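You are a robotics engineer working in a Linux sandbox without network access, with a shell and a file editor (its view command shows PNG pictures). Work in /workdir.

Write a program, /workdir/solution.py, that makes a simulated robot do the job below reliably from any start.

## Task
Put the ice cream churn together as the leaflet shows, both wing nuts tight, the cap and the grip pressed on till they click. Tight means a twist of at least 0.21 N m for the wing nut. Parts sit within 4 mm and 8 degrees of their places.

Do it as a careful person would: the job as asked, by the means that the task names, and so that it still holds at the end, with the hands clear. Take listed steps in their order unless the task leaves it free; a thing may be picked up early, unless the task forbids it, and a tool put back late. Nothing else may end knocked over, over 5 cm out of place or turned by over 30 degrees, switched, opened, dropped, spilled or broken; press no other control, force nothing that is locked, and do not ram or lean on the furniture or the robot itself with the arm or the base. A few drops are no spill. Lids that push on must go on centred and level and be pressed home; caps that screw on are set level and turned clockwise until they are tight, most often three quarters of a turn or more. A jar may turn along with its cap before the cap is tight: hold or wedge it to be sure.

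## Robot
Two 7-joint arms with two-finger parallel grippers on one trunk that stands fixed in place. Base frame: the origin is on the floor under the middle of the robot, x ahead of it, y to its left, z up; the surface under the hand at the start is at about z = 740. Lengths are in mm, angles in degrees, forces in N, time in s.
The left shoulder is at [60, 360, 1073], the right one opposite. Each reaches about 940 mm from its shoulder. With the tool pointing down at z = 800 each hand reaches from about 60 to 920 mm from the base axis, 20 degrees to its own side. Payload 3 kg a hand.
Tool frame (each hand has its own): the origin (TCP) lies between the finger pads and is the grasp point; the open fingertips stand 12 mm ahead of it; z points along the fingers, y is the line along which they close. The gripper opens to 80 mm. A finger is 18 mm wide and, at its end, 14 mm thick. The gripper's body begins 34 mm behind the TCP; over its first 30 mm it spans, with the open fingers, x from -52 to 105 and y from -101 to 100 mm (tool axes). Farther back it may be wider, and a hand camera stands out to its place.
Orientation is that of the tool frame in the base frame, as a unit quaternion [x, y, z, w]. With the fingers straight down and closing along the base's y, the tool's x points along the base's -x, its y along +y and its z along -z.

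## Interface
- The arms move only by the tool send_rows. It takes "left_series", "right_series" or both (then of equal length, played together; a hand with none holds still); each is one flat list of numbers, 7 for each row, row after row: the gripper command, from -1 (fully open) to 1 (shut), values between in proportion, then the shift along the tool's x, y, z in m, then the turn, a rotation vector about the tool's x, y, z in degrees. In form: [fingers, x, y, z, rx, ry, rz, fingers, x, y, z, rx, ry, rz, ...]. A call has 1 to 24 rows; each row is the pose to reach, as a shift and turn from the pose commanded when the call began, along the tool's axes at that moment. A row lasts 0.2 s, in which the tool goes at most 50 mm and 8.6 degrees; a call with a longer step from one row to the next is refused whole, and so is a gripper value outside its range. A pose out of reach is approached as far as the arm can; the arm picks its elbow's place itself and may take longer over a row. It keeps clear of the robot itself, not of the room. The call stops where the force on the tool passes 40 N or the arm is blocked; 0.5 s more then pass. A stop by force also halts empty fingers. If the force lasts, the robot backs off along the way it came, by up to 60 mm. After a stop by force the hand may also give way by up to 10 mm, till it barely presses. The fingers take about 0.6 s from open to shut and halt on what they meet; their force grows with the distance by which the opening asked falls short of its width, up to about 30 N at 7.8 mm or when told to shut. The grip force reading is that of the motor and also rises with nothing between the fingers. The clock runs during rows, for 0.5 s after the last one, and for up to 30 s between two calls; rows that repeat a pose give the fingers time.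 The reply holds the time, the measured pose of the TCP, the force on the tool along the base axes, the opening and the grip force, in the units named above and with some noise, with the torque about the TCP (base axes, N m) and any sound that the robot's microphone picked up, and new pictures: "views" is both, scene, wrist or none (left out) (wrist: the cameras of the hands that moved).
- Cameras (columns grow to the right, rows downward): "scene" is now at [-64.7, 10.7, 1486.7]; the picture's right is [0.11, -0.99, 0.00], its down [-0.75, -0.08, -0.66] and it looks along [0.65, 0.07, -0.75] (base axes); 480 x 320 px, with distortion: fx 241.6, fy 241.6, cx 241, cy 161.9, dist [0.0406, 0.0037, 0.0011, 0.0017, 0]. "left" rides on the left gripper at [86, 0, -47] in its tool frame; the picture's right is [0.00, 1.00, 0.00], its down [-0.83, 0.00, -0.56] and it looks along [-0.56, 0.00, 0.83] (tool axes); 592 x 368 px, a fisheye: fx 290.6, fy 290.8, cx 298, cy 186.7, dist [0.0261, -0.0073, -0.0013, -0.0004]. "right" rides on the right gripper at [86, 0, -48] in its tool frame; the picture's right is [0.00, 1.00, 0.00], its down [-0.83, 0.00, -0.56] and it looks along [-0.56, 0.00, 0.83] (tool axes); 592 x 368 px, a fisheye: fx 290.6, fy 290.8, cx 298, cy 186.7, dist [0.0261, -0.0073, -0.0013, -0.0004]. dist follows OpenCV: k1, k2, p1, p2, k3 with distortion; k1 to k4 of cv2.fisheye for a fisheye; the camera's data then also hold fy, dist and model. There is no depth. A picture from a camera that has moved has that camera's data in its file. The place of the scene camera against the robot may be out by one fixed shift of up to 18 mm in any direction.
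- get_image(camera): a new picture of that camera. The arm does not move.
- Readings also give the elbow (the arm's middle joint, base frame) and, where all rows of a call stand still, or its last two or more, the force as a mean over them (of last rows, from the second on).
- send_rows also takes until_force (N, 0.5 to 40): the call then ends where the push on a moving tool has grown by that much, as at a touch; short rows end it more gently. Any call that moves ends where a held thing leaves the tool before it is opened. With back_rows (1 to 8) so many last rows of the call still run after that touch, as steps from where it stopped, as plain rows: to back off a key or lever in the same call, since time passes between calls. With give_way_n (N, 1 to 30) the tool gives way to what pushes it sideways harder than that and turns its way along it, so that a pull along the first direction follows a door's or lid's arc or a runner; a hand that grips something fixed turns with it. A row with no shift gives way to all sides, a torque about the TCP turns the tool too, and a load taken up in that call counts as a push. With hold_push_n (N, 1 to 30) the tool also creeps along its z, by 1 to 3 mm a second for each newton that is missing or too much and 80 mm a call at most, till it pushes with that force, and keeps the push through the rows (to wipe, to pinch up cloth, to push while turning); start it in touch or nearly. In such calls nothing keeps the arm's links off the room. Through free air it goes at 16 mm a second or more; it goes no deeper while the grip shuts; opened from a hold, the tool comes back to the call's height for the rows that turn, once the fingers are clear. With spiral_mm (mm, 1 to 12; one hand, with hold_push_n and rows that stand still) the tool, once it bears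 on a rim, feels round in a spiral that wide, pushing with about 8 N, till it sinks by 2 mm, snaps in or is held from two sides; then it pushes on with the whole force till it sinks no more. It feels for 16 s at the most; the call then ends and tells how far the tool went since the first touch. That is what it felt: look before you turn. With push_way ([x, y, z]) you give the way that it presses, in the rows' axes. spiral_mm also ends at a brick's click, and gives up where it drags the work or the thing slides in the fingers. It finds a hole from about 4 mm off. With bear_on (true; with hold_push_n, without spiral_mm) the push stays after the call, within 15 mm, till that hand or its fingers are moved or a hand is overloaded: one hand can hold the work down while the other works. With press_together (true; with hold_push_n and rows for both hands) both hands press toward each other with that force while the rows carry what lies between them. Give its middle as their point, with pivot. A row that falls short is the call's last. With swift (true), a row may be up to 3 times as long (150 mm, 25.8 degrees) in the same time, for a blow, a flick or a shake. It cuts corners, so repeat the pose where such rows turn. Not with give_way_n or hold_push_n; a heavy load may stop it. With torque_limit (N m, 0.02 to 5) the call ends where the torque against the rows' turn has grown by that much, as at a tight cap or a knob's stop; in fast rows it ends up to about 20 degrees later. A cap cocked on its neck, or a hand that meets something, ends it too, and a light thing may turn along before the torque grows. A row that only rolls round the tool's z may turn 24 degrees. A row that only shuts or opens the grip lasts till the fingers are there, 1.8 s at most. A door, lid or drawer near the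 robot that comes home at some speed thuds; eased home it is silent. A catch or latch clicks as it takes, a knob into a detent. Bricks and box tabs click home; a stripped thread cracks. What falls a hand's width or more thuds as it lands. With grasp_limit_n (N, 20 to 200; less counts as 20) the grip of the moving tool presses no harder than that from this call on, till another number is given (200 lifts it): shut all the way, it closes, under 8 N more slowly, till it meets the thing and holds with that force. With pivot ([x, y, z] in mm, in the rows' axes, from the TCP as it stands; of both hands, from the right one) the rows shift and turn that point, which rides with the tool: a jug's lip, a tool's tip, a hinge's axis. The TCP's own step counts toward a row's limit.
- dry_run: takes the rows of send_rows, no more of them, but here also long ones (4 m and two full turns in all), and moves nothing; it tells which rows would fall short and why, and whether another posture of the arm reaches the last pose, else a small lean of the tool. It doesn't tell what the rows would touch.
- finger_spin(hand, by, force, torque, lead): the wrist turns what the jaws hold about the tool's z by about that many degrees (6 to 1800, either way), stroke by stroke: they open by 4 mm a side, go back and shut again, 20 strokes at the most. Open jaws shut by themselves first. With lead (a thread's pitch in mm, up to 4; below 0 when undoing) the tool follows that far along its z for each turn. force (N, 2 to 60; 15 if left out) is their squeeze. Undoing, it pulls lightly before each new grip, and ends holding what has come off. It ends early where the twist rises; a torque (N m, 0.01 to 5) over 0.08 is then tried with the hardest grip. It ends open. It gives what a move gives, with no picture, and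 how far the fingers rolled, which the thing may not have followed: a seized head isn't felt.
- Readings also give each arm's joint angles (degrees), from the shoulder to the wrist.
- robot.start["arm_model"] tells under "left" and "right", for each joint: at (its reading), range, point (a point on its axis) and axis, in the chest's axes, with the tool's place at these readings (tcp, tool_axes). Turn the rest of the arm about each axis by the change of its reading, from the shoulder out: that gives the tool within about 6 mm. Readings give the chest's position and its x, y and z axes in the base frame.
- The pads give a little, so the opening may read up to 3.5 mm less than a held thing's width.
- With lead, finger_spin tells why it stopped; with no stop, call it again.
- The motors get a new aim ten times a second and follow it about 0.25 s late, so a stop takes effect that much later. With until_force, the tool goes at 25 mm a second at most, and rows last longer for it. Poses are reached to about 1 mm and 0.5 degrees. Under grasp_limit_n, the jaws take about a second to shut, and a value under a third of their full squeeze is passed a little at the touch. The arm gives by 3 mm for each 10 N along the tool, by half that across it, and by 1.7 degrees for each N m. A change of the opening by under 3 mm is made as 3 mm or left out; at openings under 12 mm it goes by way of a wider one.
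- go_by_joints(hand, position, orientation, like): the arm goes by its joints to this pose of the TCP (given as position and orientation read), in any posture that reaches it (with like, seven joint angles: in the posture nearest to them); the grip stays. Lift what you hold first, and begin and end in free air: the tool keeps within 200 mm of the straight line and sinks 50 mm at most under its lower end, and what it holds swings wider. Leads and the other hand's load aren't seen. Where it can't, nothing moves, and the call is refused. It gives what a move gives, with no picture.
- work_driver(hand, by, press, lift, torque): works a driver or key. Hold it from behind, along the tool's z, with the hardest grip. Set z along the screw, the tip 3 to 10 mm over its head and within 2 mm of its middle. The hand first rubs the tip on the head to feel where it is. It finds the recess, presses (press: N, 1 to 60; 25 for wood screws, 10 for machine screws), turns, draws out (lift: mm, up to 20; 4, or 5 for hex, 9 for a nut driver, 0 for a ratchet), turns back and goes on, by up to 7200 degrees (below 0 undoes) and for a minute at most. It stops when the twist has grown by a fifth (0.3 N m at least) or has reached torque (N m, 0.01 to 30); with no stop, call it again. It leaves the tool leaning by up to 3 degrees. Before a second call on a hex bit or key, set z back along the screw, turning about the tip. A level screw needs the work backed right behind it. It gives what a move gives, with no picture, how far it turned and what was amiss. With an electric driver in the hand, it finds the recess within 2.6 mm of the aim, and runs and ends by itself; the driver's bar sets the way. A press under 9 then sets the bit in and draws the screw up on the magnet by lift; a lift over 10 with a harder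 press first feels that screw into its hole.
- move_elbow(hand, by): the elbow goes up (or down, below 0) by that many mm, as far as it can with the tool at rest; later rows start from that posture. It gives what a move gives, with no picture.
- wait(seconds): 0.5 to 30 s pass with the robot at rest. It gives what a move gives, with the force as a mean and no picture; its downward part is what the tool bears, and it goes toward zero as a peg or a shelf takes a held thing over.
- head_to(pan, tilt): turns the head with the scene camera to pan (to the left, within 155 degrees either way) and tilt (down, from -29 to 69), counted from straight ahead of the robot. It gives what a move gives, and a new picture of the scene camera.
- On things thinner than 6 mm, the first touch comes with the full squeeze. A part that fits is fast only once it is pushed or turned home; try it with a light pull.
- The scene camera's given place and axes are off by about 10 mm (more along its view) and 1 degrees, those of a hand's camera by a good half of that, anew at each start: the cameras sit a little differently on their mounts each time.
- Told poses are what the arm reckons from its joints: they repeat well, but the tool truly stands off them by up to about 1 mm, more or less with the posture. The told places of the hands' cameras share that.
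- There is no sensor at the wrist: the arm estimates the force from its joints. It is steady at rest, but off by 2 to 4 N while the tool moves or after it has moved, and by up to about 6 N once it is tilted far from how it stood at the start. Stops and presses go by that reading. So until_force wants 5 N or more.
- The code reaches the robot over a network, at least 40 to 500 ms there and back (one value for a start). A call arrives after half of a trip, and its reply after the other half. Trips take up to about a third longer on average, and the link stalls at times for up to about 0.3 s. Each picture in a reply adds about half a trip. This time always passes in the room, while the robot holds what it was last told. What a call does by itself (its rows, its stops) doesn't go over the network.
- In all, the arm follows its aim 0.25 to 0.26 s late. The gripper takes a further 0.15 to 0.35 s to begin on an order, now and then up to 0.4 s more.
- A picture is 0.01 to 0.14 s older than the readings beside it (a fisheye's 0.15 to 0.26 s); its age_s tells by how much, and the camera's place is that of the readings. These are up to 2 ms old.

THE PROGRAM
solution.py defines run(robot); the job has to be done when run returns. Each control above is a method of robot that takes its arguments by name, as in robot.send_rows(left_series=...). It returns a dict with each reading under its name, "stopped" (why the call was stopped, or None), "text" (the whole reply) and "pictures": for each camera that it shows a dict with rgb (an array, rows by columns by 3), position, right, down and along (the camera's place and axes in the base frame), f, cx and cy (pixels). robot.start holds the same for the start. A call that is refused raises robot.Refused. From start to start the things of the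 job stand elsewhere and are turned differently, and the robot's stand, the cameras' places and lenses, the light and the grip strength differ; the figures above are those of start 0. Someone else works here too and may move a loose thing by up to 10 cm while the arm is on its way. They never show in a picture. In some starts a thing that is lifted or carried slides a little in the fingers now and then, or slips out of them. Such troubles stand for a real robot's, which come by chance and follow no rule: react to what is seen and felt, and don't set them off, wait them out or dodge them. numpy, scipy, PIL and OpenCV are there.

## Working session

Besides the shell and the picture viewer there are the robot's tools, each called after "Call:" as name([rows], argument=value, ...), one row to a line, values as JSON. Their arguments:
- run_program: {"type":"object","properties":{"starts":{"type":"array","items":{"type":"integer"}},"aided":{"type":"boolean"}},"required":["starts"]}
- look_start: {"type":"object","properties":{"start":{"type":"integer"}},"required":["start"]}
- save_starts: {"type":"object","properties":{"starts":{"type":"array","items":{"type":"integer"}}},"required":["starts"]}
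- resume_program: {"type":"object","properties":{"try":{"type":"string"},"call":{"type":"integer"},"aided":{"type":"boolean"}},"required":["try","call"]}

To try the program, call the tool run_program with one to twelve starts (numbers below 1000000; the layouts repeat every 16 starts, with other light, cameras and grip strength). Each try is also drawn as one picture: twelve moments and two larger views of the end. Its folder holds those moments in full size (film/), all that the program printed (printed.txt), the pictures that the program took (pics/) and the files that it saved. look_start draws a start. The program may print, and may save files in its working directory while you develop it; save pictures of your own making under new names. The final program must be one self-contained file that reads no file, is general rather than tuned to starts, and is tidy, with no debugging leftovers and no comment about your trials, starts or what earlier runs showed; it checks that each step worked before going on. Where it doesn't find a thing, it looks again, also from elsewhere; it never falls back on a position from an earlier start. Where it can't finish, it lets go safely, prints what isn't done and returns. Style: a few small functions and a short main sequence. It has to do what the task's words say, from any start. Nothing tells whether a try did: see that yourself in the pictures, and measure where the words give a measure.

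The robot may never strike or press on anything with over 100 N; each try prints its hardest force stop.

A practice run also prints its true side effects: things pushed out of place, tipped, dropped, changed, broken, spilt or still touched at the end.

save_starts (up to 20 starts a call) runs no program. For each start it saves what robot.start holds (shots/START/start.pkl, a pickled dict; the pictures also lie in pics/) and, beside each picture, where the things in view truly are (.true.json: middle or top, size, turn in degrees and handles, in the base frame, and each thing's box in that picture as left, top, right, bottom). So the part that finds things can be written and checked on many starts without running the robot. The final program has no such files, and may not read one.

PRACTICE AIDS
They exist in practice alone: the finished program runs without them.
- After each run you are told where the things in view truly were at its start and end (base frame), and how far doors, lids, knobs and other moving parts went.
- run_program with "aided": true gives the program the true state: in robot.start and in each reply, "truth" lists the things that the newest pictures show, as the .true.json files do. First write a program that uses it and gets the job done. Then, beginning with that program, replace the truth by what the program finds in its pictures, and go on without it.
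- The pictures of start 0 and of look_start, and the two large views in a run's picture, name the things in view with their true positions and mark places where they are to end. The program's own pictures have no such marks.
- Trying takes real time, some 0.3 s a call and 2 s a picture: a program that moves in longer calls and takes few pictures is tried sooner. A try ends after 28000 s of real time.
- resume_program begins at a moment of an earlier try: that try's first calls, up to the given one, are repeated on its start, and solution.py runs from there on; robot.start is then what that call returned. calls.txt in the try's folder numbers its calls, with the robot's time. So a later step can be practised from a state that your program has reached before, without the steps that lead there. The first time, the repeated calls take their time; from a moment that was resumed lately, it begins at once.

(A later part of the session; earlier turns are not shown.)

```bash
cd /workdir/dev; cat src/e_find.py src/f_bench.py src/g_plan.py
```

```text
# ---------------------------------------------------------------- finding things on the table

CELL = 4.0
GRID = np.stack(np.meshgrid(np.arange(240, 1100, CELL), np.arange(-700, 800, CELL), [0.0], indexing="ij"), -1)[:, :, 0]
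BARE = ((-180, 180), (0, 0.075), (-9, 9))


def coverage(views, colour, z, others=()):
    """For each cell of a level, how many pictures show the colour there and how many show the cell."""
    painted, shown = np.zeros(GRID.shape[:2]), np.zeros(GRID.shape[:2])
    for view in views:
        pixels = view.project(GRID + z * UP)
        seen = pick(view.uncovered(others), pixels)
        painted += seen * pick(view.painted(colour), pixels)
        shown += seen
    return painted, shown


def patches(shape, rest, views, region, others=(), count=8):
    """The middles of the strongest patches of a shape's colour within a region of the grid."""
    spots = apply(rest, shape.spots)
    z, size = spots[:, 2].mean(), spots[:, :2].std(0).mean()
    painted, shown = coverage(views, shape.colour, z, others)
    inner, outer = (cv2.GaussianBlur(painted / (shown + 0.5), (0, 0), k * size / CELL) for k in (1, 2.5))
    heat = (inner - 1.2 * outer) * region
    found, least = [], max(0.12 * heat.max(), 0.015)
    while len(found) < count and heat.max() > least:
        found.append(GRID.reshape(-1, 3)[heat.argmax()] + z * UP)
        heat[np.linalg.norm(GRID[..., :2] - found[-1][:2], axis=2) < 3 * size + 8] = 0
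    return found


def resting(shape, T):
    """A shape's pose when it rests on the table turned as in T, with its spots over the origin."""
    x, y, _ = apply(T, shape.spots.mean(0))
    return pose(-x, -y, TABLE - (shape.points @ T[2, :3]).min() - T[2, 3]) @ T


def best_views(views, point, radius, others, count=3):
    """The nearest pictures that show a point and its surroundings."""
    def distance(view):
        shown = pick(view.uncovered(others), view.project(point + np.array([(x, y, 0) for x, y in disc(0.7 * radius)])))
        return np.linalg.norm(view.eye - point) + 1000 * max(0.9 - shown.mean(), 0)
    ranked = sorted(views, key=distance)[:count]
    return [view for view in ranked if distance(view) < 1.6 * distance(ranked[0])]


def colour_share(shape, T, views, others=()):
    """How much of the part has its colour, where it is in sight, and how much of it is in sight."""
    pixels = [view.project(apply(T, shape.spots)) for view in views]
    seen = np.array([pick(view.uncovered(others), p) for view, p in zip(views, pixels)])
    painted = np.array([pick(view.painted(shape.colour), p) for view, p in zip(views, pixels)])
    return float((seen * painted).sum() / (seen.sum() + 1)), float(seen.mean())


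def rest_fit(shape, T, views, others):
    """Fits a part that rests on the table. Returns a merit from 0 to 1 with its pose."""
    T, agreed = snap(shape, T, views, [4, 4, 0.3, 0, 0, 5], others)
    share, shown = colour_share(shape, T, views, others)
    return math.sqrt(agreed * share * min(1, shown / 0.5)), T


def locate(shape, rests, views, region, others=()):
    """The best match for a shape that rests on the table in one of these ways, with its merit from 0 to 1."""
    best, rests = (0.0, None), [resting(shape, rest) for rest in rests]
    for point in patches(shape, rests[0], views, region, others):
        near = best_views(views, point, shape.radius, others)
        for rest in rests:
            turns = np.arange(0, 360 if abs(rest[2, 2]) < 0.99 else shape.period or 1, np.clip(400 / shape.radius, 4, 12))
            poses = [pose(*point[:2], 0, yaw) @ rest for yaw in turns]
            poses = match_colour(shape, poses, near, 6 + shape.radius / 3)[:10]
            fits = [fit(shape, T, near, [3, 3, 0.3, 0, 0, 5], others, (4, 3, 2)) for T in match_edges(shape, poses, near, 4, others)[:3]]
            T, agreed = max(fits, key=lambda item: item[1])
            if agreed > 0.15:
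                best = max(best, rest_fit(shape, T, near, others), key=lambda item: item[0])
        if best[0] > 0.7:
            break
    return best


def label_shown(tub, views):
    """Above 0 if the pictures show the pale label on the tub's -y side, below 0 if they show oak there."""
    angles, score = np.array([-52, -46, -40, -18, -9, 0, 9, 18, 40, 46, 52]), 0.0
    wall = apply(tub, [[77 * heading(a - 90) + z * UP for z in (50, 60, 70)] for a in angles])
    for view in views:
        facing = -tub[:3, 1] @ (view.eye - wall[5, 1]) / np.linalg.norm(view.eye - wall[5, 1])
        if facing > 0.1 and view.shows(view.project(wall)).all():
            red = pick(view.tint()[0].real, view.project(wall)).mean(1)
            score += facing ** 2 * np.clip(np.median(red[abs(angles) > 30]) - np.median(red[3:8]) - 0.08, -0.08, 0.08)
    return score


def table_top(views, tub):
    """The cells of the table that nothing big stands on, the tub aside."""
    painted, shown = coverage(views, BARE, TABLE)
    bare = (painted > 0.25 * np.maximum(shown, 1)) | (np.linalg.norm(GRID[..., :2] - tub[:2, 3], axis=2) < 120)
    bare = cv2.morphologyEx(bare.astype(np.uint8), cv2.MORPH_OPEN, np.ones((3, 3)))
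    outline = max(cv2.findContours(bare, cv2.RETR_EXTERNAL, cv2.CHAIN_APPROX_NONE)[0], key=cv2.contourArea)
    top = cv2.fillPoly(np.zeros_like(bare), [outline], 1)
    return cv2.morphologyEx(top, cv2.MORPH_CLOSE, cv2.getStructuringElement(cv2.MORPH_ELLIPSE, (25, 25))) > 0


# ---------------------------------------------------------------- the parts, and keeping clear of them

WRIST = np.array([[(-52, -52, -85), (52, 52, 90)]])

ROUGH = 60.0

Hold = collections.namedtuple("Hold", "point way width cost", defaults=[0.0])


class Part:
    """One thing of the job.

    Each hold is a point for the pads, the way they close there and the width between them; a ROUGH
    one only serves to move the part about. bite is how far the pads reach below that point. rests are
    the ways in which the part is laid out on a table, tumbles those in which it may lie after a fall.
    """

    def __init__(self, name, shape, holds, bite, rests=(np.eye(4),), tumbles=()):
        self.name, self.shape, self.holds, self.bite = name, shape, holds, bite
        self.rests, self.tumbles = list(rests), list(tumbles)
        self.pose, self.fitted, self.misses = None, False, []


def across(z, width, yaws=range(0, 360, 15), cost=0.0, x=0.0):
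    return [Hold(np.array([x, 0, z]), heading(yaw), width, cost) for yaw in yaws]


def by_wall(radius, z, width):
    return [Hold(radius * heading(yaw) + z * UP, way * heading(yaw), width) for yaw in range(0, 360, 15) for way in (1, -1)]


def gripper_boxes(width):
    """The gripper as boxes in the tool frame, each given by two corners; the fingertips come first."""
    finger = np.array([[(-9, 0, -6), (9, 14, 12)], [(-10, 8, -15), (10, 21, -6)], [(-10, 10, -34), (10, 28, -15)]])
    pair = np.sort(np.stack([(finger + [0, width / 2, 0]) * [1, side, 1] for side in (1, -1)], 1), axis=2)
    return np.r_[pair.reshape(-1, 2, 3), [[(-22, -101, -110), (22, 101, -34)], [(-52, -17, -83), (-22, 17, -44)],
                                          [(22, -15, -100), (93, 15, -42)], [(93, -15, -100), (111, 15, -55)]]]


def gap(T, boxes, points):
    """The least distance from boxes that ride on a pose to the points."""
    near = apply(inverse(T), points[abs(points - T[:3, 3]).max(1) < 200])
    beyond = np.maximum(boxes[:, None, 0] - near, near - boxes[:, None, 1]).clip(0)
    return math.sqrt((beyond ** 2).sum(2).min(initial=3600))


def lowest(T, boxes):
    """The height of each box's lowest corner."""
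    return T[2, 3] + (boxes * T[2, :3]).min(1).sum(1)


class Bench:
    """What is known about the table and the things on it."""

    def __init__(self, robot):
        self.robot, self.hands = robot, [Hand(robot, "left"), Hand(robot, "right")]
        lying, over = tipped(90), tipped(180)
        self.tub = Part("tub", TUB, by_wall(76.8, 115.5, 9.5), 9)
        self.can = Part("can", CAN, by_wall(38.5, 97, 3), 9, tumbles=[lying])
        self.dasher = Part("dasher", DASHER, across(151, 8, range(0, 360, 90)) + across(130, 12, range(45, 360, 90), ROUGH), 7,
                           tumbles=[tipped(90, 45)])
        self.lid = Part("lid", LID, across(21.5, 26) + across(2, 72, cost=ROUGH), 4, tumbles=[over])
        self.yoke = Part("yoke", YOKE, [hold for x in (0, -20, 20) for hold in across(8.5, 44, (90, 270), 2 * abs(x), x)], 4)
        self.nuts = [Part("wing nut", NUT, across(15, 33, (0, 180)), 6, [tipped(100), tipped(0)]) for _ in range(2)]
        self.bush = Part("bush", BUSH, across(16.5, 32), 3.5, tumbles=[over, tipped(63)])
        self.crank = Part("crank", CRANK, across(14, 26, (90, 270)) + across(14, 26, (60, 120, 240, 300), 30)
                          + across(19, 26, (0, 180), ROUGH) + across(29, 8, ANY_YAW, ROUGH, CRANK_PIN), 5,
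                          tumbles=[tipped(90, -4), tipped(90, 184), tipped(161, 90)])
        self.cap = Part("cap", CAP, across(8, 20), 5, tumbles=[lying, tipped(135), over])
        self.grip = Part("grip", GRIP, across(28, 25), 9, [lying, tipped(0)], [over])
        self.parts = [self.tub, self.lid, self.yoke, self.crank, self.can, *self.nuts, self.grip, self.bush, self.dasher, self.cap]
        self.top, self.walls = np.ones(GRID.shape[:2], bool), np.zeros((0, 3))

    def map_table(self, views):
        """Finds the free table top. What bounds it at the back is a wall; the widest of that, the leaflet, leans back."""
        top = table_top(views, self.tub.pose).astype(np.uint8)
        reach = np.min([np.linalg.norm(GRID[..., :2] - hand.chain.shoulder[:2], axis=2) for hand in self.hands], axis=0)
        self.top = (cv2.erode(top, np.ones((9, 9)), borderValue=0) > 0) & (reach < 950)
        foot = GRID[(top > cv2.erode(top, np.ones((3, 3)))) & (GRID[..., 0] > 650)][::2]
        standing = (top == 0) & (abs(GRID[..., 0] - 830) < 180) & (abs(GRID[..., 1]) < 560)
        slope = np.zeros(len(foot))
        for _, y, width, _ in cv2.connectedComponentsWithStats(standing.astype(np.uint8))[2][1:, [1, 0, 2, 3]]:
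            if width * CELL > 300:
                slope[abs(foot[:, 1] - GRID[0, y + width // 2, 1]) < width * CELL / 2 + 10] = math.tan(math.radians(24))
        self.walls = np.concatenate([foot + np.outer(slope, [z, 0, 0]) + (TABLE + z) * UP for z in range(0, 281, 14)])

    def move_churn(self, T):
        """Notes a new pose for the tub, and so for all that is fitted to it."""
        motion, self.tub.pose = T @ inverse(self.tub.pose), T
        for part in self.parts:
            if part.fitted:
                part.pose = motion @ part.pose

    def others(self, *parts):
        """The shapes and poses of all that is known, but for these parts and those in a hand."""
        parts = [*parts, *(hand.load for hand in self.hands)]
        return [(p.shape, p.pose) for p in self.parts if p.pose is not None and p not in parts]

    def obstacles(self, *parts):
        return np.concatenate([self.walls] + [apply(T, shape.bulk) for shape, T in self.others(*parts)])


def posture(hand, T, points):
    """The arm's leeway at a tool pose: degrees from its limits or mm from the points, whichever is less."""
    if np.linalg.norm(apply(T, [0, 0, -250]) - hand.chain.shoulder) > 860:
        return 0.0
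    q = hand.chain.solve(T)
    return 0.0 if q is None else min(hand.chain.slack(q), cdist(hand.chain.balls(q), points).min(initial=200) - 52)


def backed(T, distance):
    """A tool pose drawn back along the fingers."""
    return T @ pose(z=-distance)


def route(hand, goal, points):
    """Waypoints up, round the shoulder and down to a goal, above all that is in the way. A load stays low."""
    shoulder, far = hand.chain.shoulder, apart(hand.pose, goal) > 80
    ends = np.array([[np.hypot(*(T[:2, 3] - shoulder[:2])), bearing(T[:3, 3] - shoulder),
                      hand.chain.yaw(T), yaw_pitch(T)[1]] for T in (hand.pose, goal)])
    count = 1 + math.ceil(max(apart(hand.pose, goal) / 30, abs(ends[1, 2:] - ends[0, 2:]).max() / 14, 1))
    path = [tool_at(*(shoulder + radius * heading(azimuth))[:2], min(hand.pose[2, 3], goal[2, 3]), yaw, pitch)
            for radius, azimuth, yaw, pitch in np.linspace(*ends, count)]
    bodies = [(np.eye(4), gripper_boxes(max(hand.width, 40 - 40 * hand.fingers))), (pose(z=-200), WRIST)]
    if hand.load:
        bodies.append((hand.grasp, np.array([[hand.load.shape.low, hand.load.shape.high]])))

    def rise(T):
        under = min(lowest(T @ at, boxes).min() for at, boxes in bodies)
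        rises = np.arange(0, max(1040 - under, 1), 10)
        blocked = [dz for dz in rises if under + dz < TABLE + 10
                   or min(gap(raised(T, dz) @ at, boxes, points) for at, boxes in bodies) < 14]
        least = max(blocked, default=-10) + 10
        wished = (TABLE + 25 if hand.load else 940) - under if far else 0
        choices = sorted(rises[rises >= least][::2], key=lambda dz: abs(dz - wished))
        return next((dz for dz in choices if posture(hand, raised(T, dz), points) > 10), least)

    rises = maximum_filter1d([rise(T) for T in path], 3)
    if not hand.load:
        rises = np.maximum(rises, np.linspace(hand.pose[2, 3], goal[2, 3], count) - path[0][2, 3])
    rises = np.minimum(np.maximum.accumulate(rises), np.maximum.accumulate(rises[::-1])[::-1])
    return [raised(T, dz) for T, dz in zip(path, rises)] + [goal]


def travel(bench, hand, goal):
    """Takes a hand to a pose, with the other one out of its way."""
    for other in bench.hands:
        if other is not hand and apart(other.pose, parked(other)) > 20:
            travel_alone(bench, other, parked(other))
    travel_alone(bench, hand, goal)


def travel_alone(bench, hand, goal):
    for _ in range(2):
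        stopped = hand.follow(route(hand, goal, bench.obstacles()), step=20 if hand.load else 40)
        if stopped:
            break
        if np.linalg.norm(hand.pose[:3, 3] - goal[:3, 3]) < 5 and hand.joints[5] > 0:
            return
        hand.move(raised(hand.pose, 1100 - hand.pose[2, 3]))
        hand.unwind(parked(hand))
    raise Failed(f"the {hand.side} hand did not arrive ({stopped})")


def parked(hand):
    return tool_at(350, hand.chain.sign * 510, 1100)


# ---------------------------------------------------------------- choosing hand, grasp and place

PITCHES = (0, 10, -10, 15, -15, 20, -20, 30, -30, -38, -45, -55, -65)
HOVER = 100.0

Transfer = collections.namedtuple("Transfer", "cost hand tool hold goal")


def opening(width):
    """How far the fingers open round a thing of this width."""
    return min(width + 13, 80)


def rough_holds(shape, at):
    """Holds across the middle of a small part in every level direction."""
    for yaw in range(0, 360, 20):
        way = at[:3, :3].T @ heading(yaw)
        reach = (shape.points - shape.middle) @ way
        middle = shape.middle + way * (reach.max() + reach.min()) / 2
        yield Hold(middle, way, np.ptp(reach), ROUGH + 100 * (1 - abs(way).max()))


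def off_table(T, width):
    under = lowest(T, gripper_boxes(opening(width))) - TABLE
    return under[:2].min() > 0.5 and under[2:].min() > 3.5


def grasps(part, at):
    """The tool poses that hold a part that stands at a pose, each with its hold."""
    tumbled = lean(at) > 30 and part.shape.radius < 30
    for hold in [*part.holds, *(rough_holds(part.shape, at) if tumbled else ())]:
        point, way = apply(at, hold.point), at[:3, :3] @ hold.way
        for pitch in PITCHES if abs(way[2]) < 0.13 else ():
            corner = np.array([9 * np.sign(pitch), 0, 9])
            T = tool_at(*point, bearing(way) - 90, pitch)
            share = 1 - min(part.bite, point[2] - TABLE - 1) / -(T[2, :3] @ corner)
            T = T @ pose(*-(3 * UP + max(share, 0) * corner))
            if off_table(T, hold.width):
                yield T, hold


def awkwardness(hand, T):
    """A rough cost of a tool pose: it is best upright, with the wrist near the middle of its turn."""
    return 1.5 * abs(yaw_pitch(T)[1]) + abs(hand.chain.twist(T) + 20) / 8


def free_spots(bench, part, hands):
    """Places on the table with room around them, the handiest for these hands first."""
    cells = GRID[::6, ::6][bench.top[::6, ::6] & (GRID[::6, ::6, 0] > 400) & (abs(GRID[::6, ::6, 1]) < 480)]
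    room = cdist(cells[:, :2], bench.obstacles(part)[::3, :2]).min(1)
    reach = cdist(cells[:, :2], [hand.chain.shoulder[:2] for hand in hands])
    aside = abs(cells[:, 1:2] - [hand.chain.shoulder[1] for hand in hands]) / reach
    score = np.minimum(room, 170) - 0.8 * np.maximum(abs(reach - 670) - 60, 0).max(1)
    score[(room < part.shape.radius + 35) | (aside.max(1) > 0.75)] = -math.inf
    for _ in range(3):
        if np.isfinite(score.max()):
            spot = cells[score.argmax()]
            score[np.linalg.norm(cells - spot, axis=1) < 90] = -math.inf
            yield spot


def settled(T):
    """Where a part comes to rest when it is let go on the table."""
    return T if lean(T) > 30 else pose(*T[:2, 3], TABLE, bearing(T[:3, 0]))


class Planner:
    """Plans transfers of one part while all else stands still."""

    def __init__(self, bench, part):
        self.hands, self.part, self.points, self.risks = bench.hands, part, bench.obstacles(part), {}
        shared = list(free_spots(bench, part, bench.hands))
        self.spots = {hand: [*free_spots(bench, part, [hand]), *shared] for hand in bench.hands}

    def risk(self, hand, poses, width, margin):
        """A cost for coming near things or the arm's limits on the way to the first of the poses."""
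        key = (hand.side, np.round(poses[0], 2).tobytes(), len(poses))
        if key not in self.risks:
            self.risks[key], boxes, rooms = math.inf, gripper_boxes(opening(width)), []
            for T in poses:
                rooms.append(gap(T, boxes, self.points))
                if rooms[-1] < max(margin / 2, 1):
                    return math.inf
            slack = posture(hand, poses[0], self.points)
            slack = slack if slack < 3 else min(slack, posture(hand, poses[-1], self.points))
            if slack >= 3:
                lacks = np.array([5 * margin - min(rooms), margin - min(rooms), 30 - slack, 9 - slack])
                self.risks[key] = float(lacks.clip(0) @ [3, 40, 2, 20])
        return self.risks[key]

    def pickup(self, hand, at, tool, width):
        """The risk of bringing the open fingers round the part."""
        poses = [backed(tool, distance) for distance in (0, 12, 25, 50, 75, HOVER)]
        if any(gap(T, gripper_boxes(opening(width)), self.part.shape.bulk) < 1.5 for T in poses[:4]):
            return math.inf
        missed = sum(alike(at @ tool, T) for T in self.part.misses)
        return self.risk(hand, [at @ T for T in poses], width, 4.0) + 150 * missed

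    def can_take(self):
        at = self.part.pose
        return any(self.pickup(hand, at, inverse(at) @ T, hold.width) < 80
                   for (T, hold), hand in itertools.product(grasps(self.part, at), self.hands))

    def transfers(self, at, goals, rise, margin):
        """Transfers from a pose down onto one of goals(hand, tool, hold) from that high above it, the best first."""
        queue, order = [], itertools.count()

        def add(transfer, cost, checked):
            if cost < math.inf:
                heapq.heappush(queue, (transfer.cost + cost, next(order), checked, transfer._replace(cost=transfer.cost + cost)))

        for (T, hold), hand in itertools.product(grasps(self.part, at), self.hands):
            add(Transfer(hold.cost, hand, inverse(at) @ T, hold, None), awkwardness(hand, T), False)
        while queue:
            *_, checked, transfer = heapq.heappop(queue)
            _, hand, tool, hold, goal = transfer
            if checked:
                yield transfer
            elif goal is not None:
                add(transfer, self.risk(hand, [raised(goal @ tool, dz) for dz in (0, 20, 50, rise)], hold.width, margin), True)
            elif next(goals(hand, tool, hold), None) is not None:
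                risk = self.pickup(hand, at, tool, hold.width)
                for goal in goals(hand, tool, hold) if risk < math.inf else ():
                    add(transfer._replace(goal=goal), risk + awkwardness(hand, goal @ tool) + 2 * lean(goal), False)

    def onto(self, at, seats, rise, steepest):
        """Transfers of the upright part onto one of the seats."""
        def goals(hand, tool, hold):
            return (seat for seat in seats if hold.cost < ROUGH and abs(yaw_pitch(seat @ tool)[1]) < steepest)
        return self.transfers(at, goals, rise, 1.0) if lean(at) < 30 else iter(())

    def aside(self, at, turns=(0,), most=181):
        """Transfers to a free spot that tip the part by one of the turns, so that it leans by less than most."""
        def goals(hand, tool, hold):
            pitch = yaw_pitch(at @ tool)[1]
            for T in (tool_at(0, 0, 0, 0, pitch + angle) @ inverse(tool) for angle in turns):
                if lean(T) < most:
                    T = resting(self.part.shape, T)
                    for spot, yaw in itertools.product(self.spots[hand], ANY_YAW) if off_table(T @ tool, hold.width) else ():
                        yield pose(*spot[:2], 0, yaw) @ T
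        return self.transfers(at, goals, 40, 4.0)

    def righting(self, at):
        """Transfers that stand a lying part up, or lay one down that is upside down."""
        turns = np.outer([1, -1], min(lean(at), 105) - np.array([0, 10, 20, 30])).ravel()
        return self.aside(at, turns, 23 if lean(at) < 110 else lean(at) - 65)

    def leading(self, transfers, followers):
        """The least cost of one of these transfers with the best of followers(pose) after it, and that transfer."""
        tried, options = [], [(math.inf, None)]
        for transfer in itertools.islice(transfers, 400):
            T = settled(transfer.goal)
            if transfer.cost > options[0][0] - 20 or len(tried) > 40:
                break
            if not any(alike(self.part.shape.aligned(T, other), other) for other in tried):
                tried.append(T)
                after = next(followers(T), None)
                options.append((transfer.cost + (after.cost if after else 2000), transfer))
                options.sort(key=lambda option: option[0])
        return options[0]

    def next_move(self, seats, rise, steepest):
        """The next transfer on the part's way to one of the seats, and whether it is the last."""
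        def onto(T):
            return self.onto(T, seats, rise, steepest)

        at = self.part.pose
        direct = next(onto(at), None)
        if lean(at) < 30:
            cost, transfer, followers, fair = direct.cost if direct else math.inf, direct, onto, 170
        else:
            (cost, transfer), followers, fair = self.leading(self.righting(at), onto), self.righting, 320
        if cost > fair:
            longer, first = self.leading(self.aside(at), followers)
            transfer = first if longer + 60 < cost else transfer
        if transfer is None:
            raise Failed(f"the {self.part.name} is out of reach")
        return transfer, transfer is direct
```

```bash
cd /workdir/dev; cat src/h_look.py src/i_handle.py src/j_job.py
```

```text
# ---------------------------------------------------------------- looking

LOOKOUTS = [(570, 100, 0), (570, 350, 0)]
MORE_LOOKOUTS = [(740, 150, -60), (450, 200, -40), (720, 450, -50), (700, 0, 50), (430, 450, 0)]
FOUND = 0.5


def look_from(bench, hand, x, y, z, yaw, pitch):
    """A picture from a pose, or from as near to it as the arm can come."""
    points, inwards = bench.obstacles(), -heading(bearing([x, y, 0] - hand.chain.shoulder))
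    poses = (pose(*back * inwards) @ tool_at(x, y, z, yaw, pitch) for back in range(0, 400, 20))
    T = next((T for T in poses if posture(hand, T, points) > 18), None)
    if T is not None:
        travel(bench, hand, T)
    return hand.look()


def look_down(bench, hand, lookouts):
    sign, hand.fingers = hand.chain.sign, -1.0
    return [look_from(bench, hand, x, sign * y, 1100, sign * yaw, -20) for x, y, yaw in lookouts]


def find_tub(bench, hand):
    """Finds the tub, and on it the true place of this hand's camera. Returns the pictures."""
    views = []
    for lookouts in (LOOKOUTS, MORE_LOOKOUTS):
        views += look_down(bench, hand, lookouts)
        for x, y, _ in patches(TUB, pose(z=TABLE), views, GRID[..., 0] > 330, count=1):
            ahead, close = bearing([x, y, 0] - hand.chain.shoulder), []
            for yaw, z, pitch in ((0, 985, 0), (-70, 1000, -5), (70, 1000, -5), (0, 1010, 15), (0, 1000, -20)):
                at = [x, y, z] - 3 * pitch * heading(ahead + yaw)
                close.append(look_from(bench, hand, *at, ahead + yaw, pitch))
            T = match_colour(TUB, [pose(x, y, TABLE)], close, 48, 12)[0]
            for _ in range(2):
                T, agreed = calibrate(T, close)
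                if agreed > 0.52:
                    bench.tub.pose = T
                    return views + close
                hand.mount = np.zeros(6)
    raise Failed("the tub was not found")


def recognise(bench, parts, views):
    """Looks for parts anywhere on the table in these pictures. Returns those that are not in them."""
    for part in parts:
        part.pose = None
    for part in parts:
        merit, T = locate(part.shape, part.rests, views, bench.top, bench.others(part))
        part.pose = T if merit > FOUND else None
    return [part for part in parts if part.pose is None]


def find(bench, parts, views=()):
    """Finds parts in the pictures at hand, else in new ones from more and more places."""
    missing, views = recognise(bench, parts, views), list(views)
    for lookouts, hand in itertools.product((LOOKOUTS, MORE_LOOKOUTS), bench.hands):
        if missing:
            views += look_down(bench, hand, lookouts)
            missing = recognise(bench, missing, views)
    if missing:
        raise Failed(f"the {missing[0].name} was not found")


def find_label(bench, views):
    """Turns the tub's frame so that its label is on the -y side, as in the leaflet."""
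    sides = sorted([bench.tub.pose, bench.tub.pose @ pose(yaw=180)], key=lambda T: -T[0, 1])
    for hand in sorted(bench.hands, key=lambda hand: hand.chain.shoulder @ sides[0][:3, 1]):
        if np.ptp([label_shown(T, views) for T in sides]) < 0.004:
            x, y, _ = apply(sides[0], [0, -120, 0])
            views = [*views, look_from(bench, hand, x, y, 980, bearing(sides[0][:3, 1]), 0)]
    bench.tub.pose = max(sides, key=lambda T: label_shown(T, views))


def survey(bench):
    views = [view for hand in bench.hands for view in find_tub(bench, hand)]
    bench.map_table(views)
    find(bench, bench.parts[1:], views)
    find_label(bench, views)




# ---------------------------------------------------------------- taking and setting down

def find_again(bench, part, view):
    """Measures a resting part in a close picture. Returns whether it is still where it was thought to be."""
    before = part.pose
    around = np.linalg.norm(GRID[..., :2] - apply(before, part.shape.middle)[:2], axis=2) < 140
    merit, T = rest_fit(part.shape, before, [view], bench.others(part))
    if merit < 0.75:
        anew = locate(part.shape, part.rests, [view], around & bench.top, bench.others(part))
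        merit, T = max((merit, T), anew, key=lambda item: item[0])
    if merit < FOUND:
        find(bench, [part], [view])
        return False
    part.pose = part.shape.aligned(T, before)
    return alike(part.pose, before, 8, 8)


def approach(bench, part, transfer):
    """Brings the open fingers round a part, measuring it on the way. Returns whether it stayed for that."""
    hand, tool = transfer.hand, transfer.tool
    hand.fingers = 1 - opening(transfer.hold.width) / 40
    travel(bench, hand, backed(part.pose @ tool, HOVER))
    views = [hand.look()]
    if not find_again(bench, part, views[0]):
        return False
    for distance in (45, 0):
        stopped = hand.move(backed(part.pose @ tool, distance), until_force=10)
        views.append(hand.look())
        T, _ = snap(part.shape, part.pose, views, [2, 2, 0.7, 0, 0, 2], bench.others(part))
        if stopped or agreement(part.shape, T, views[-1:], bench.others(part)) < 0.2:
            hand.move(backed(hand.pose, HOVER - distance))
            return False
        part.pose = T
    return True


def take(bench, part, transfer):
    """Grasps a part and lifts it. Returns whether that worked."""
    hand = transfer.hand
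    if not approach(bench, part, transfer):
        return False
    x, _, z = (inverse(part.pose @ transfer.tool) @ hand.pose)[:3, 3]
    hand.shut()
    if not -4.5 < hand.width - transfer.hold.width < 4 or hand.width < 1.5:
        hand.open(opening(transfer.hold.width))
        hand.move(backed(hand.pose, HOVER))
        return False
    hand.hold(part, pose(-x, 0, -z) @ inverse(transfer.tool))
    hand.move(raised(hand.pose, 15), step=5)
    measure_load(hand, hand.look())
    return True


def measure_load(hand, view):
    """Measures how the held part sits in the fingers."""
    part = hand.load
    firm = fit(part.shape, part.pose, [view], [0.1, 0.5, 0.1, 0.3, 0.3, 1], frame=hand.pose)
    slid = snap(part.shape, part.pose, [view], [3, 0.5, 3, 1, 6, 2], frame=hand.pose)
    T, agreed = slid if slid[1] > firm[1] + 0.06 else firm
    hand.hold(part, inverse(hand.pose) @ part.shape.aligned(T, part.pose))
    return agreed


def carry_pose(hand, T):
    """The tool pose that puts the held part at T."""
    return T @ inverse(hand.grasp)


def descend(hand, T, height, step=1.0, force=6.0, share=1.0):
    """Takes the held part's foot to a height over a pose without turning it. Returns whether it touched on the way.

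    It makes up for that share of the distance by which it is off to the side.
    """
    axes = T[:3, :3] if lean(T) < 5 else np.eye(3)
    shift = axes @ (((T - hand.load.pose)[:3, 3] @ axes + height * UP) * [share, share, 1])
    return bool(hand.move(pose(*shift) @ hand.pose, step=step, until_force=force))


def let_go(hand, rise=40.0):
    """Opens the fingers a little and draws the hand back."""
    hand.hold(None, None)
    hand.open(opening(hand.width))
    hand.move(backed(hand.pose, rise))


def set_down(bench, hand, goal):
    """Puts the held part on the table."""
    part = hand.load
    travel(bench, hand, carry_pose(hand, raised(goal, 40)))
    measure_load(hand, hand.look())
    goal = raised(goal, TABLE - apply(goal, part.shape.points)[:, 2].min())
    hand.move(carry_pose(hand, raised(goal, 6)), until_force=10)
    descend(hand, goal, -1.5, 0.6, 5)
    let_go(hand, HOVER)
    part.pose = settled(goal)


def fetch(bench, part, seats, rise, steepest=90):
    """Gets a part into a hand, held so that it can go onto one of the seats. Returns that transfer."""
    for _ in range(14):
        transfer, last = Planner(bench, part).next_move(seats, rise, steepest)
        tool = part.pose @ transfer.tool
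        if not take(bench, part, transfer):
            part.misses.append(tool)
        elif last:
            return transfer
        else:
            set_down(bench, transfer.hand, transfer.goal)
    raise Failed(f"the {part.name} could not be taken")


# ---------------------------------------------------------------- bringing a part to its seat

def measure_churn(bench, views, stud=None):
    """Measures the tub as this hand sees it from here; it may have been turned along about a stud."""
    frame = [bench.tub, bench.yoke] if bench.yoke.fitted else [bench.tub]
    group, others, T = Group([(part.shape, part.pose) for part in frame]), bench.others(*frame), settled(bench.tub.pose)
    if stud is not None:
        T = match_edges(group, [about(stud, pose(yaw=-angle)) @ T for angle in range(-4, 31, 2)], views, 4, steps=4)[0]
    bench.move_churn(snap(group, T, views, [2, 2, 1, 0, 0, 1], others)[0])
    bench.move_churn(fit(TUB, bench.tub.pose, views, [0.7, 0.7, 0.5, 0, 0, 0.7], bench.others(bench.tub), FINE)[0])


def measure_fitted(bench, part, views, doubt):
    """Measures a part on the churn. It keeps its pose if too little of it shows."""
    T, agreed = fit(part.shape, part.pose, views, doubt, bench.others(part), FINE)
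    if agreed > 0.3:
        part.pose = T
    return agreed


def sight(bench, hand, host, seat, heights):
    """Lowers the held part by stages over its seat on a host, and measures both on the way. Returns the seat's pose."""
    views = []
    for above in heights:
        T = carry_pose(hand, host.pose @ seat @ pose(z=above))
        if views:
            hand.move(T, until_force=10)
        else:
            travel(bench, hand, T)
        views.append(hand.look())
        measure_load(hand, views[-1])
        measure_churn(bench, views)
    if host is not bench.tub:
        measure_fitted(bench, host, views, [0.7, 0.7, 0, 0, 0, 2])
    return host.pose @ seat


def height(hand, seat):
    """How far the held part is above its seat."""
    return (inverse(seat) @ hand.load.pose)[2, 3]


def steer(hand, seat, mouth):
    """Lowers the held part to the height where it enters, by short steps that each bring it nearer to the axis."""
    for count, above in enumerate(np.linspace(height(hand, seat), mouth, 5)[1:], 1):
        if descend(hand, seat, above, share=1 / count):
            return


def push(hand, force, **options):
    """Presses straight down, with the fingers as they are."""
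    hand.send([hand.pose] * 4, hold_push_n=force, push_way=(-hand.pose[2, :3]).tolist(), **options)


def slide_on(bench, hand, seat, rest=1.5):
    """Lowers the held part to within rest of its seat, feeling for the way in at a rim. Returns whether it got there."""
    for feel in ({}, {}, {"spiral_mm": 2.5}, {"spiral_mm": 2.5}):
        descend(hand, seat, -1.5, 1.5, share=0)
        if height(hand, seat) > rest:
            push(hand, 7, **feel)
        if height(hand, seat) < rest:
            return True
    return False


def lower_dasher(bench, hand, seat):
    """Lowers the dasher into the middle of the can. Returns whether it got there."""
    before = hand.grasp
    descend(hand, seat, 97, share=0)
    measure_load(hand, hand.look())
    if np.linalg.norm(turn_of(inverse(before) @ hand.grasp)) > 1.5 or descend(hand, seat, 14, 3, 8, share=0):
        return False
    view = hand.look()
    measure_load(hand, view)
    measure_churn(bench, [view])
    measure_fitted(bench, bench.can, [view], [1, 1, 0, 0, 0, 0])
    seat = pose(*(bench.can.pose - seat)[:2, 3]) @ seat
    steer(hand, seat, 3)
    return slide_on(bench, hand, seat)


def lower_lid(bench, hand, seat):
    """Slides the lid down the shaft as far as the gripper can follow, and centres it over the can."""
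    if not slide_on(bench, hand, seat @ pose(z=24)):
        return False
    steer(hand, pose(*(bench.can.pose - seat)[:2, 3]) @ seat, 11)
    return True


def inspect(bench, hand, part):
    """Measures a part on the churn from two sides. Returns the share of its edges that agree."""
    views, way = [hand.look()], hand.chain.sign * np.sign(-45 - hand.chain.twist(hand.pose))
    aside = about(part.pose[:3, 3], pose(yaw=55 * way)) @ hand.pose
    if posture(hand, aside, bench.obstacles()) > 8:
        travel(bench, hand, aside)
        views.append(hand.look())
    measure_churn(bench, views)
    part.pose, agreed = snap(part.shape, part.pose, views, [1, 1, 3, 2, 2, 4], bench.others(part))
    if bench.dasher.fitted:
        measure_fitted(bench, bench.dasher, views, [1, 1, 0, 0, 0, 3])
    if bench.crank.fitted:
        measure_fitted(bench, bench.crank, views, [0.7, 0.7, 0.7, 1.5, 1.5, 3])
    return agreed
```

```bash
cd /workdir/dev; cat src/k_fasten.py src/l_main.py; cat z_log.py z_tr.py; cat ed.py rep.py sv.py
```

```text
# ---------------------------------------------------------------- fastening

TIGHT = 0.3


def spin(hand, centre, angle, step=22.5, **options):
    """Turns the tool clockwise about a vertical axis. Returns why it stopped, or None."""
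    count = max(math.ceil(abs(angle) / step), 1)
    return hand.send([about(centre, pose(yaw=-angle * (k + 1) / count)) @ hand.pose for k in range(count)], **options)


def wound(hand):
    """How far clockwise the wrist stands from the middle of its turn."""
    return -hand.chain.sign * (hand.chain.twist(hand.pose) + 45)


def start_nut(bench, hand, seat):
    """Sets a nut on its stud and gives it its first turn. Returns whether the stud has entered it."""
    descend(hand, seat, 0, 0.6, share=0)
    spin(hand, seat[:3, 3], max(105 - wound(hand), 20), 15, hold_push_n=5)
    return slide_on(bench, hand, seat, 8.5)


def measure_nut(bench, nut, view):
    """Measures a nut on its stud. Returns whether it is there."""
    measure_churn(bench, [view], nut.pose[:3, 3])
    x, y, _ = apply(bench.tub.pose, [math.copysign(STUD, (inverse(bench.tub.pose) @ nut.pose)[0, 3]), 0, 0])
    turned = [pose(x, y, nut.pose[2, 3], yaw) for yaw in range(0, 180, 8)]
    T = match_edges(NUT, turned, [view], 1.6, bench.others(nut), 2)[0]
    T, agreed = fit(NUT, T, [view], [0.4, 0.4, 1, 0, 0, 5], bench.others(nut), FINE)
    if agreed > 0.35:
        nut.pose = T
    return agreed > 0.35


def regrip(bench, hand, nut, offset):
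    """Winds the open fingers back, measures the nut, and shuts them on it at an angle to its wings."""
    hand.open(46)
    for angle in (-75, -30, -60):
        spin(hand, nut.pose[:3, 3], angle - wound(hand))
        if measure_nut(bench, nut, hand.look()):
            break
    else:
        nut.pose, nut.fitted = None, False
        raise Dropped("the wing nut is not on its stud")
    yaw = yaw_pitch(hand.pose)[0]
    yaw += wrap(bearing(nut.pose[:3, 0]) + offset - yaw + 30, 180) - 30
    hand.follow([tool_at(*nut.pose[:2, 3], nut.pose[2, 3] + 20, yaw)])
    hand.shut()


def run_down(hand, nut, idle, **options):
    """One stroke with a nut held by its wing tips, which slip once it is down. Returns whether they did."""
    while wound(hand) < 100:
        before = hand.pose
        stopped = spin(hand, nut.pose[:3, 3], min(106 - wound(hand), 92), torque_limit=0.35, **options)
        nut.pose = raised(nut.pose, -abs(turn_of(inverse(before) @ hand.pose)[2]) / 360)
        if stopped or hand.width < 29:
            return True
        idle.append(hand.torque[2])
    return False


def tighten(bench, hand, nut, idle):
    """One stroke by short steps with a nut held by its hub. Returns whether it is tight."""
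    twists, before = [0.0] * 3, bench.tub.pose
    while wound(hand) < 105:
        spin(hand, nut.pose[:3, 3], 4, 2)
        twists.append(hand.torque[2] - np.mean(idle))
        if np.mean(twists[-3:]) > TIGHT:
            return True
        if np.mean(twists[-3:]) > TIGHT / 2:
            measure_churn(bench, [hand.look()], nut.pose[:3, 3])
            if abs(turn_of(inverse(before) @ bench.tub.pose)[2]) > 8:
                return True
    return False


def screw_down(bench, hand, nut):
    """Turns a nut down its stud till it is tight."""
    idle, down = [0.0], False
    for _ in range(24):
        regrip(bench, hand, nut, -20 if down else 90)
        gap = nut.pose[2, 3] - bench.yoke.pose[2, 3] - 12
        if not down:
            down = run_down(hand, nut, idle, **({"hold_push_n": 5} if gap > 4.5 else {})) and gap < 2
        elif tighten(bench, hand, nut, idle):
            hand.open(46)
            return
    raise Failed("the wing nut did not get tight")


def heard(hand, *sounds):
    return any(line.startswith("heard") and sound in line for line in hand.reply["text"].splitlines() for sound in sounds)


def press_home(bench, hand, part):
    """Presses on a part's top with the shut fingertips, harder and harder, till it clicks."""
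    top = apply(part.pose, part.shape.high[2] * UP)
    hand.fingers = 1.0
    travel(bench, hand, tool_at(*top[:2], top[2] + 30, yaw_pitch(hand.pose)[0]))
    hand.move(tool_at(*top[:2], top[2] + 8, yaw_pitch(hand.pose)[0]), step=1.5, until_force=6)
    for _ in range(16):
        if heard(hand, "snap", "click") or hand.force[2] > 38:
            break
        hand.send([raised(hand.pose, -0.5), raised(hand.pose, -1)])
    clicked = heard(hand, "snap", "click")
    hand.move(raised(hand.pose, 30))
    if not clicked:
        raise Failed(f"the {part.name} did not click")


def shake_lid(bench, hand):
    """Moves the dasher round the can's middle, so that a lid that rests on the rim drops in."""
    x, y, z = apply(bench.dasher.pose, 155 * UP)
    yaw = yaw_pitch(hand.pose)[0]
    yaw += wrap(bearing(bench.dasher.pose[:3, 0]) - yaw, 90)
    hand.fingers = 1 - 24 / 40
    travel(bench, hand, tool_at(x, y, z + 25, yaw))
    hand.move(tool_at(x, y, z, yaw), until_force=8)
    hand.shut()
    middle = tool_at(*bench.can.pose[:2, 3], z, yaw)
    hand.send([pose(*1.8 * heading(angle) + 2 * UP) @ middle for angle in range(0, 540, 30)] + [raised(middle, 2), middle])
    let_go(hand, 60)


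# ---------------------------------------------------------------- the job

Step = collections.namedtuple("Step", "part host x z yaws looks mouth lower")


def leaflet(bench):
    """The steps in their order.

    A part sits at x and z on its host, turned by one of the yaws. It is looked at from the heights in looks over that
    seat and enters at mouth; lower takes it on from there.
    """
    b = bench
    return [Step(b.can, b.tub, 0, 14, ANY_YAW, (170, 90, 22), 12, slide_on),
            Step(b.dasher, b.can, 0, 4, range(0, 360, 90), (166, 136, 112), 102, lower_dasher),
            Step(b.lid, b.dasher, 0, 95, ANY_YAW, (135, 105, 80), 67, lower_lid),
            Step(b.yoke, b.tub, 0, 139.7, (0, 180), (100, 60, 35), 25, slide_on),
            Step(b.nuts[0], b.tub, STUD, 151.7, ANY_YAW, (70, 40, 22), 13.5, start_nut),
            Step(b.nuts[1], b.tub, -STUD, 151.7, ANY_YAW, (70, 40, 22), 13.5, start_nut),
            Step(b.bush, b.dasher, 0, 121.7, ANY_YAW, (105, 75, 52), 40, slide_on),
            Step(b.crank, b.dasher, 0, 141.7, (0,), (85, 55, 32), 19, slide_on),
            Step(b.cap, b.dasher, 0, 159.7, ANY_YAW, (70, 40, 19), 9, set_on_bead),
            Step(b.grip, b.crank, CRANK_PIN, 8, ANY_YAW, (95, 65, 41), 31, set_on_bead)]


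def hemmed_in(bench, steps):
    """How many parts no hand could take once the steps before theirs are done."""
    stood, count = [step.part.pose for step in steps], 0
    for step in steps:
        count += not Planner(bench, step.part).can_take()
        step.part.pose = step.host.pose @ pose(step.x, 0, step.z)
    for step, T in zip(steps, stood):
        step.part.pose = T
    return count


def roomier_place(bench, steps):
    """The nearest place for the tub at which it keeps the hands from fewer parts, or None."""
    home, count, points = bench.tub.pose, hemmed_in(bench, steps), bench.obstacles(bench.tub)
    places = [pose(*distance * heading(way)) @ home for distance in (40, 80, 120, 170) for way in ANY_YAW if count]
    for T in sorted(places, key=lambda T: apart(T, home) + 0.5 * apart(T, pose(560))):
        if 460 < T[0, 3] < 720 and abs(T[1, 3]) < 330 and cdist(apply(T, TUB.bulk)[::5, :2], points[:, :2]).min() > 20:
            bench.tub.pose = T
            better = hemmed_in(bench, steps) < count
            bench.tub.pose = home
            if better:
                return T
    return None


def make_room(bench, steps):
    """Moves the empty tub aside if it would keep the hands from a part."""
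    goal = roomier_place(bench, steps)
    if goal is not None:
        set_down(bench, fetch(bench, bench.tub, [goal], 40).hand, goal)


def set_on_bead(bench, hand, seat):
    return slide_on(bench, hand, seat, 4.5)


def place(bench, step):
    """Fetches a part and lowers it onto its seat. Returns the hand, which has let go of it."""
    part, host = step.part, step.host
    seats = [level(host.pose @ pose(step.x, 0, step.z + 10 * (part is bench.lid), yaw)) for yaw in step.yaws]
    transfer = fetch(bench, part, seats, step.looks[0], 5 if part.shape is NUT else 90)
    hand, seat = transfer.hand, pose(step.x, 0, step.z, bearing(transfer.goal[:3, 0]) - bearing(host.pose[:3, 0]))
    for _ in range(3):
        at = sight(bench, hand, host, seat, step.looks)
        steer(hand, at, step.mouth)
        if step.lower(bench, hand, at):
            part.fitted = True
            let_go(hand, 0 if part.shape is NUT else 60)
            part.pose = part.pose if part.shape is NUT else host.pose @ seat
            return hand
        hand.move(raised(hand.pose, step.looks[0] - height(hand, at)), step=10)
    raise Failed(f"the {part.name} did not go on")


def seated(bench, hand, step):
    """Looks whether a part sits in its place."""
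    agreed = inspect(bench, hand, step.part)
    step.part.pose = step.part.shape.aligned(step.part.pose, bench.tub.pose)
    off = inverse(step.host.pose @ pose(step.x, 0, step.z)) @ step.part.pose
    good = agreed > 0.3 and np.linalg.norm(off[:2, 3]) < 3.5 and abs(off[2, 3]) < 2.5 and lean(off) < 3.5
    if good and step.part is bench.yoke:
        step.part.pose = step.host.pose @ pose(z=step.z)
    elif good and step.part is not bench.crank:
        step.part.pose = pose(*step.part.pose[:2, 3], apply(step.host.pose, [step.x, 0, step.z])[2], bearing(step.part.pose[:3, 0]))
    return good


def install(bench, step):
    part = step.part
    for _ in range(5):
        try:
            if part.pose is None:
                find(bench, [part])
            hand = place(bench, step)
            if part.shape is NUT:
                screw_down(bench, hand, part)
                hand.move(backed(hand.pose, 60))
        except Dropped:
            continue
        if part in (bench.cap, bench.grip):
            press_home(bench, hand, part)
        if seated(bench, hand, step):
            return
        if part is bench.lid:
            shake_lid(bench, hand)
            if seated(bench, hand, step):
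                return
        break
    raise Failed(f"the {part.name} is not in its place")


def run(robot):
    bench = Bench(robot)
    try:
        survey(bench)
        steps = leaflet(bench)
        make_room(bench, steps)
        for step in steps:
            install(bench, step)
    except Failed as trouble:
        print(trouble)
    for hand in bench.hands:
        travel_alone(bench, hand, parked(hand))


# ---- DEV ONLY
import pickle, time as _time, sys as _sys, functools, traceback
np.set_printoptions(precision=1, suppress=True, linewidth=200)
_LOG = open('log.txt', 'w'); _NV = [0]; _T0 = _time.time(); _B = []; _CALLS = [0]; _LAST = [None]
def _fmt(x):
    if isinstance(x, (float, np.floating)): return '%.2f' % x
    if isinstance(x, np.ndarray) and x.shape == (4, 4): return '<%.1f %.1f %.1f y%.1f l%.1f>' % (*x[:3, 3], bearing(x[:3, 0]), lean(x))
    if isinstance(x, Part): return x.name
    if isinstance(x, Hand): return x.side
    if isinstance(x, Transfer): return 'Tr(%s yp%s w%.0f goal%s)' % (x.hand.side, np.round(yaw_pitch(x.goal @ x.tool)), x.hold.width, _fmt(x.goal)) + ' c%.0f' % x.cost
    if isinstance(x, tuple): return '(' + ' '.join(map(_fmt, x)) + ')'
    return str(x)
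def log(*a):
    t = max([h.reply['time_s'] for h in _B[0].hands]) if _B else 0
    print('%.0f #%d v%d' % (t, _CALLS[0], _NV[0] - 1), *map(_fmt, a), file=_LOG, flush=True)
class _Proxy:
    def __init__(s, robot): s._r = robot; s.start = robot.start; s.Refused = robot.Refused
    def __getattr__(s, n):
        f = getattr(s._r, n)
        def g(**k):
            r = f(**k); _CALLS[0] += 1; _LAST[0] = r
            extra = [l for l in r['text'].split('\n') if l and not l.startswith(('left_', 'right_', 'time_s', 'chest', 'head ', 'pictures', 'views', 'left joints allow', 'right joints allow', 'stopped in'))]
            if r.get('stopped') or extra:
                side = 'left' if 'left_series' in k or k.get('hand') == 'left' else 'right'
                log('   >', n, (r.get('stopped') or '').split(';')[0][8:110], '|'.join(extra)[:300], 'F', np.array(r.get(side + '_contact_force', 0)), 'z', r.get(side + '_position', [0] * 3)[2])
            return r
        return g
def _state(b): return dict(parts=[(p.pose, p.fitted) for p in b.parts], mount=[h.mount for h in b.hands], tint=[h.table_tint for h in b.hands])
_look = Hand.look
def _look2(self):
    v = _look(self); pic = dict(self.reply['pictures'][self.side]); pic['rgb'] = cv2.imencode('.png', pic['rgb'])[1]
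    d = dict(pic=pic, pose=self.pose, width=self.width, side=self.side, t=self.reply['time_s'], by=_sys._getframe(1).f_code.co_name,
             load=_B[0].parts.index(self.load) if self.load else None, state=_state(_B[0]), truth=self.reply.get('truth'))
    v.number = _NV[0]; _NV[0] += 1
    pickle.dump(d, open('v%03d.pkl' % v.number, 'wb'))
    return v
Hand.look = _look2
_binit = Bench.__init__
def _binit2(self, robot): _binit(self, _Proxy(robot)); _B[:] = [self]
Bench.__init__ = _binit2
def checkpoint(b, name):
    pickle.dump(dict(_state(b), top=b.top, walls=b.walls, fingers=[h.fingers for h in b.hands], calls=_CALLS[0], at=[h.pose for h in b.hands],
                     loads=[(b.parts.index(h.load), h.grasp) if h.load else None for h in b.hands]), open(f'cp_{name}.pkl', 'wb'))
    log('CHECKPOINT', name, 'real %.0f' % (_time.time() - _T0))
def restore(robot, path):
    b = Bench(robot); c = pickle.load(open('/workdir/runs/' + path + '.pkl', 'rb'))
    for p, (T, f) in zip(b.parts, c['parts']): p.pose, p.fitted = T, f
    for h, m, t, f, l in zip(b.hands, c['mount'], c['tint'], c['fingers'], c['loads']):
        h.mount, h.table_tint, h.fingers = m, t, f
        if l: h.hold(b.parts[l[0]], l[1])
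    assert all(np.linalg.norm(h.pose - T) < 1.5 for h, T in zip(b.hands, c['at'])), 'replay diverged'
    b.top, b.walls, _CALLS[0] = c['top'], c['walls'], c['calls']
    return b
def trace(name, show=lambda a, k, r: ()):
    f = globals()[name]
    @functools.wraps(f)
    def g(*a, **k):
        try: r = f(*a, **k)
        except Failed as e: log(name, 'FAILED', e); raise
        log(name, *[x for x in a if isinstance(x, (Part, Hand))], '->', r, *show(a, k, r)); return r
    globals()[name] = g
def _g(h): return np.r_[h.grasp[:3, 3], turn_of(h.grasp @ turn([0, 180, 0]))].round(2).tolist() if h.load else None
for _n, _s in dict(roomier_place=None, find_again=lambda a, k, r: (a[1].pose,), approach=lambda a, k, r: (a[1].pose,), take=lambda a, k, r: ('w', a[2].hand.width),
                   measure_load=lambda a, k, r: (_g(a[0]),), set_down=None, find=None).items():
    if _n in globals(): trace(_n, *([_s] if _s else []))

def _off(a, k, r): return ('off %.2f %.2f %.1f' % tuple((a[0].load.pose - a[1])[:3, 3]), a[0].force) if a[0].load else ()
trace('sight', lambda a, k, r: ('tub', a[0].tub.pose)); trace('steer', _off); trace('slide_on', lambda a, k, r: _off(a[1:], k, r)); trace('fetch'); trace('lower_dasher'); trace('lower_lid', lambda a, k, r: _off(a[1:], k, r))
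trace('inspect', lambda a, k, r: (a[2].pose, 'tub', a[0].tub.pose, *([a[0].dasher.pose] if a[0].dasher.fitted else []), *([a[0].crank.pose] if a[0].crank.fitted else []))); trace('seated'); trace('shake_lid'); trace('press_home')
trace('regrip', lambda a, k, r: (a[2].pose, 'w', a[1].width, 'tub', a[0].tub.pose)); trace('run_down', lambda a, k, r: (a[0].width,)); trace('tighten', lambda a, k, r: ('idle', np.mean(a[3]), np.std(a[3]), 'Mz', _TW[:], a[1].width, 'tub', a[0].tub.pose))
_TW = []; _spin = spin
def spin(h, c, a, step=22.5, **k):
    r = _spin(h, c, a, step, **k)
    if a == 4: _TW.append(int(round(100 * h.torque[2])))
    else: _TW.clear()
    return r
_send = Hand.send
def _send2(h, *a, **k):
    r = _send(h, *a, **k)
    if _sys._getframe(1).f_code.co_name == 'press_home': log('  press z %.1f' % h.pose[2, 3], h.force)
    return r
Hand.send = _send2
_install = install; _survey = survey
def install(b, step): _install(b, step); checkpoint(b, step.part.name.split()[-1] + str(b.parts.index(step.part)))
def survey(b): _survey(b); checkpoint(b, 'survey')
_nm = Planner.next_move
def _nm2(self, *a):
    r = _nm(self, *a); log('plan', self.part, self.part.pose, r); return r
Planner.next_move = _nm2
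def edit(p,*pairs):
    p='/workdir/dev/'+p; s=open(p).read()
    for a,b in zip(pairs[::2],pairs[1::2]):
        assert s.count(a)==1,(s.count(a),a); s=s.replace(a,b)
    open(p,'w').write(s)
"""rep.py run start... : the unusual lines of the logs"""
import sys,re,glob
run=sys.argv[1]
for d in sorted(glob.glob(f'/workdir/runs/{run}_start*'),key=lambda d:int(d.split('start')[1])):
    if sys.argv[2:] and d.split('start')[1] not in sys.argv[2:]: continue
    L=open(d+'/log.txt').read().split('\n'); print('==',d.split('/')[-1],' '.join(re.findall(r'CHECKPOINT (\S+)',' '.join(L))[-1:]), L[-2][:12])
    out=[]
    for i,l in enumerate(L):
        if re.search(r'FAILED|left the tool|heard: (?!snap)|blocked|passed its limit|out of reach|(take|seated|slide_on|lower_\w+) \w+( nut)? -> False|shake|go_by|roomier_place -> <',l):
            if 'left the tool' in l and 'run_down' in L[i+1]: continue
            out.append('  '+l[:150])
    print('\n'.join(out[:7]+(['  ...%d more'%(len(out)-10)]+out[-3:] if len(out)>10 else out[7:])))
"""sv.py size cols run/part:view ... : pictures with the model as believed just after them; a run holds on for the later items"""
from dv import *
z=int(sys.argv[1]); cols=int(sys.argv[2]); ims=[]; names='tub lid yoke crank can nut0 nut1 grip bush dasher cap'.split()
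for item in sys.argv[3:]:
    if '/' in item: r,item=item.split('/'); run=r.replace('_','_start')
    a=item.split(':'); k=int(a[-1]); V,H,b=load_run(run,{k,k+1}); v=V[k]
    if len(a)==1: ims.append(Image.fromarray(v.rgb).rotate(180).resize((z,z*368//592),Image.BICUBIC)); continue
    idx=[names.index(n) for n in a[0].split(',') if n in names]; nxt=V.get(k+1,v)
    P=[nxt.poses[i] if nxt.d['load']!=i and v.d['load']!=i and '<' not in a[0] and nxt.poses[i] is not None else v.poses[i] for i in idx]; idx=[i for i,T in zip(idx,P) if T is not None]; P=[T for T in P if T is not None]
    oth=[(p.shape,T) for j,(p,T) in enumerate(zip(b.parts,v.poses)) if j not in idx and T is not None and j!=v.d['load']]
    box=None
    if a[0].endswith('@'):
        c=v.project(apply(v.tool,[[0,0,18]]))[0].astype(int); box=np.r_[c-85,c+85].clip(0)
    ims.append(overlay(v,[(b.parts[i].shape,T) for i,T in zip(idx,P)],z,others=oth,box=box))
sheet(ims,cols)
```

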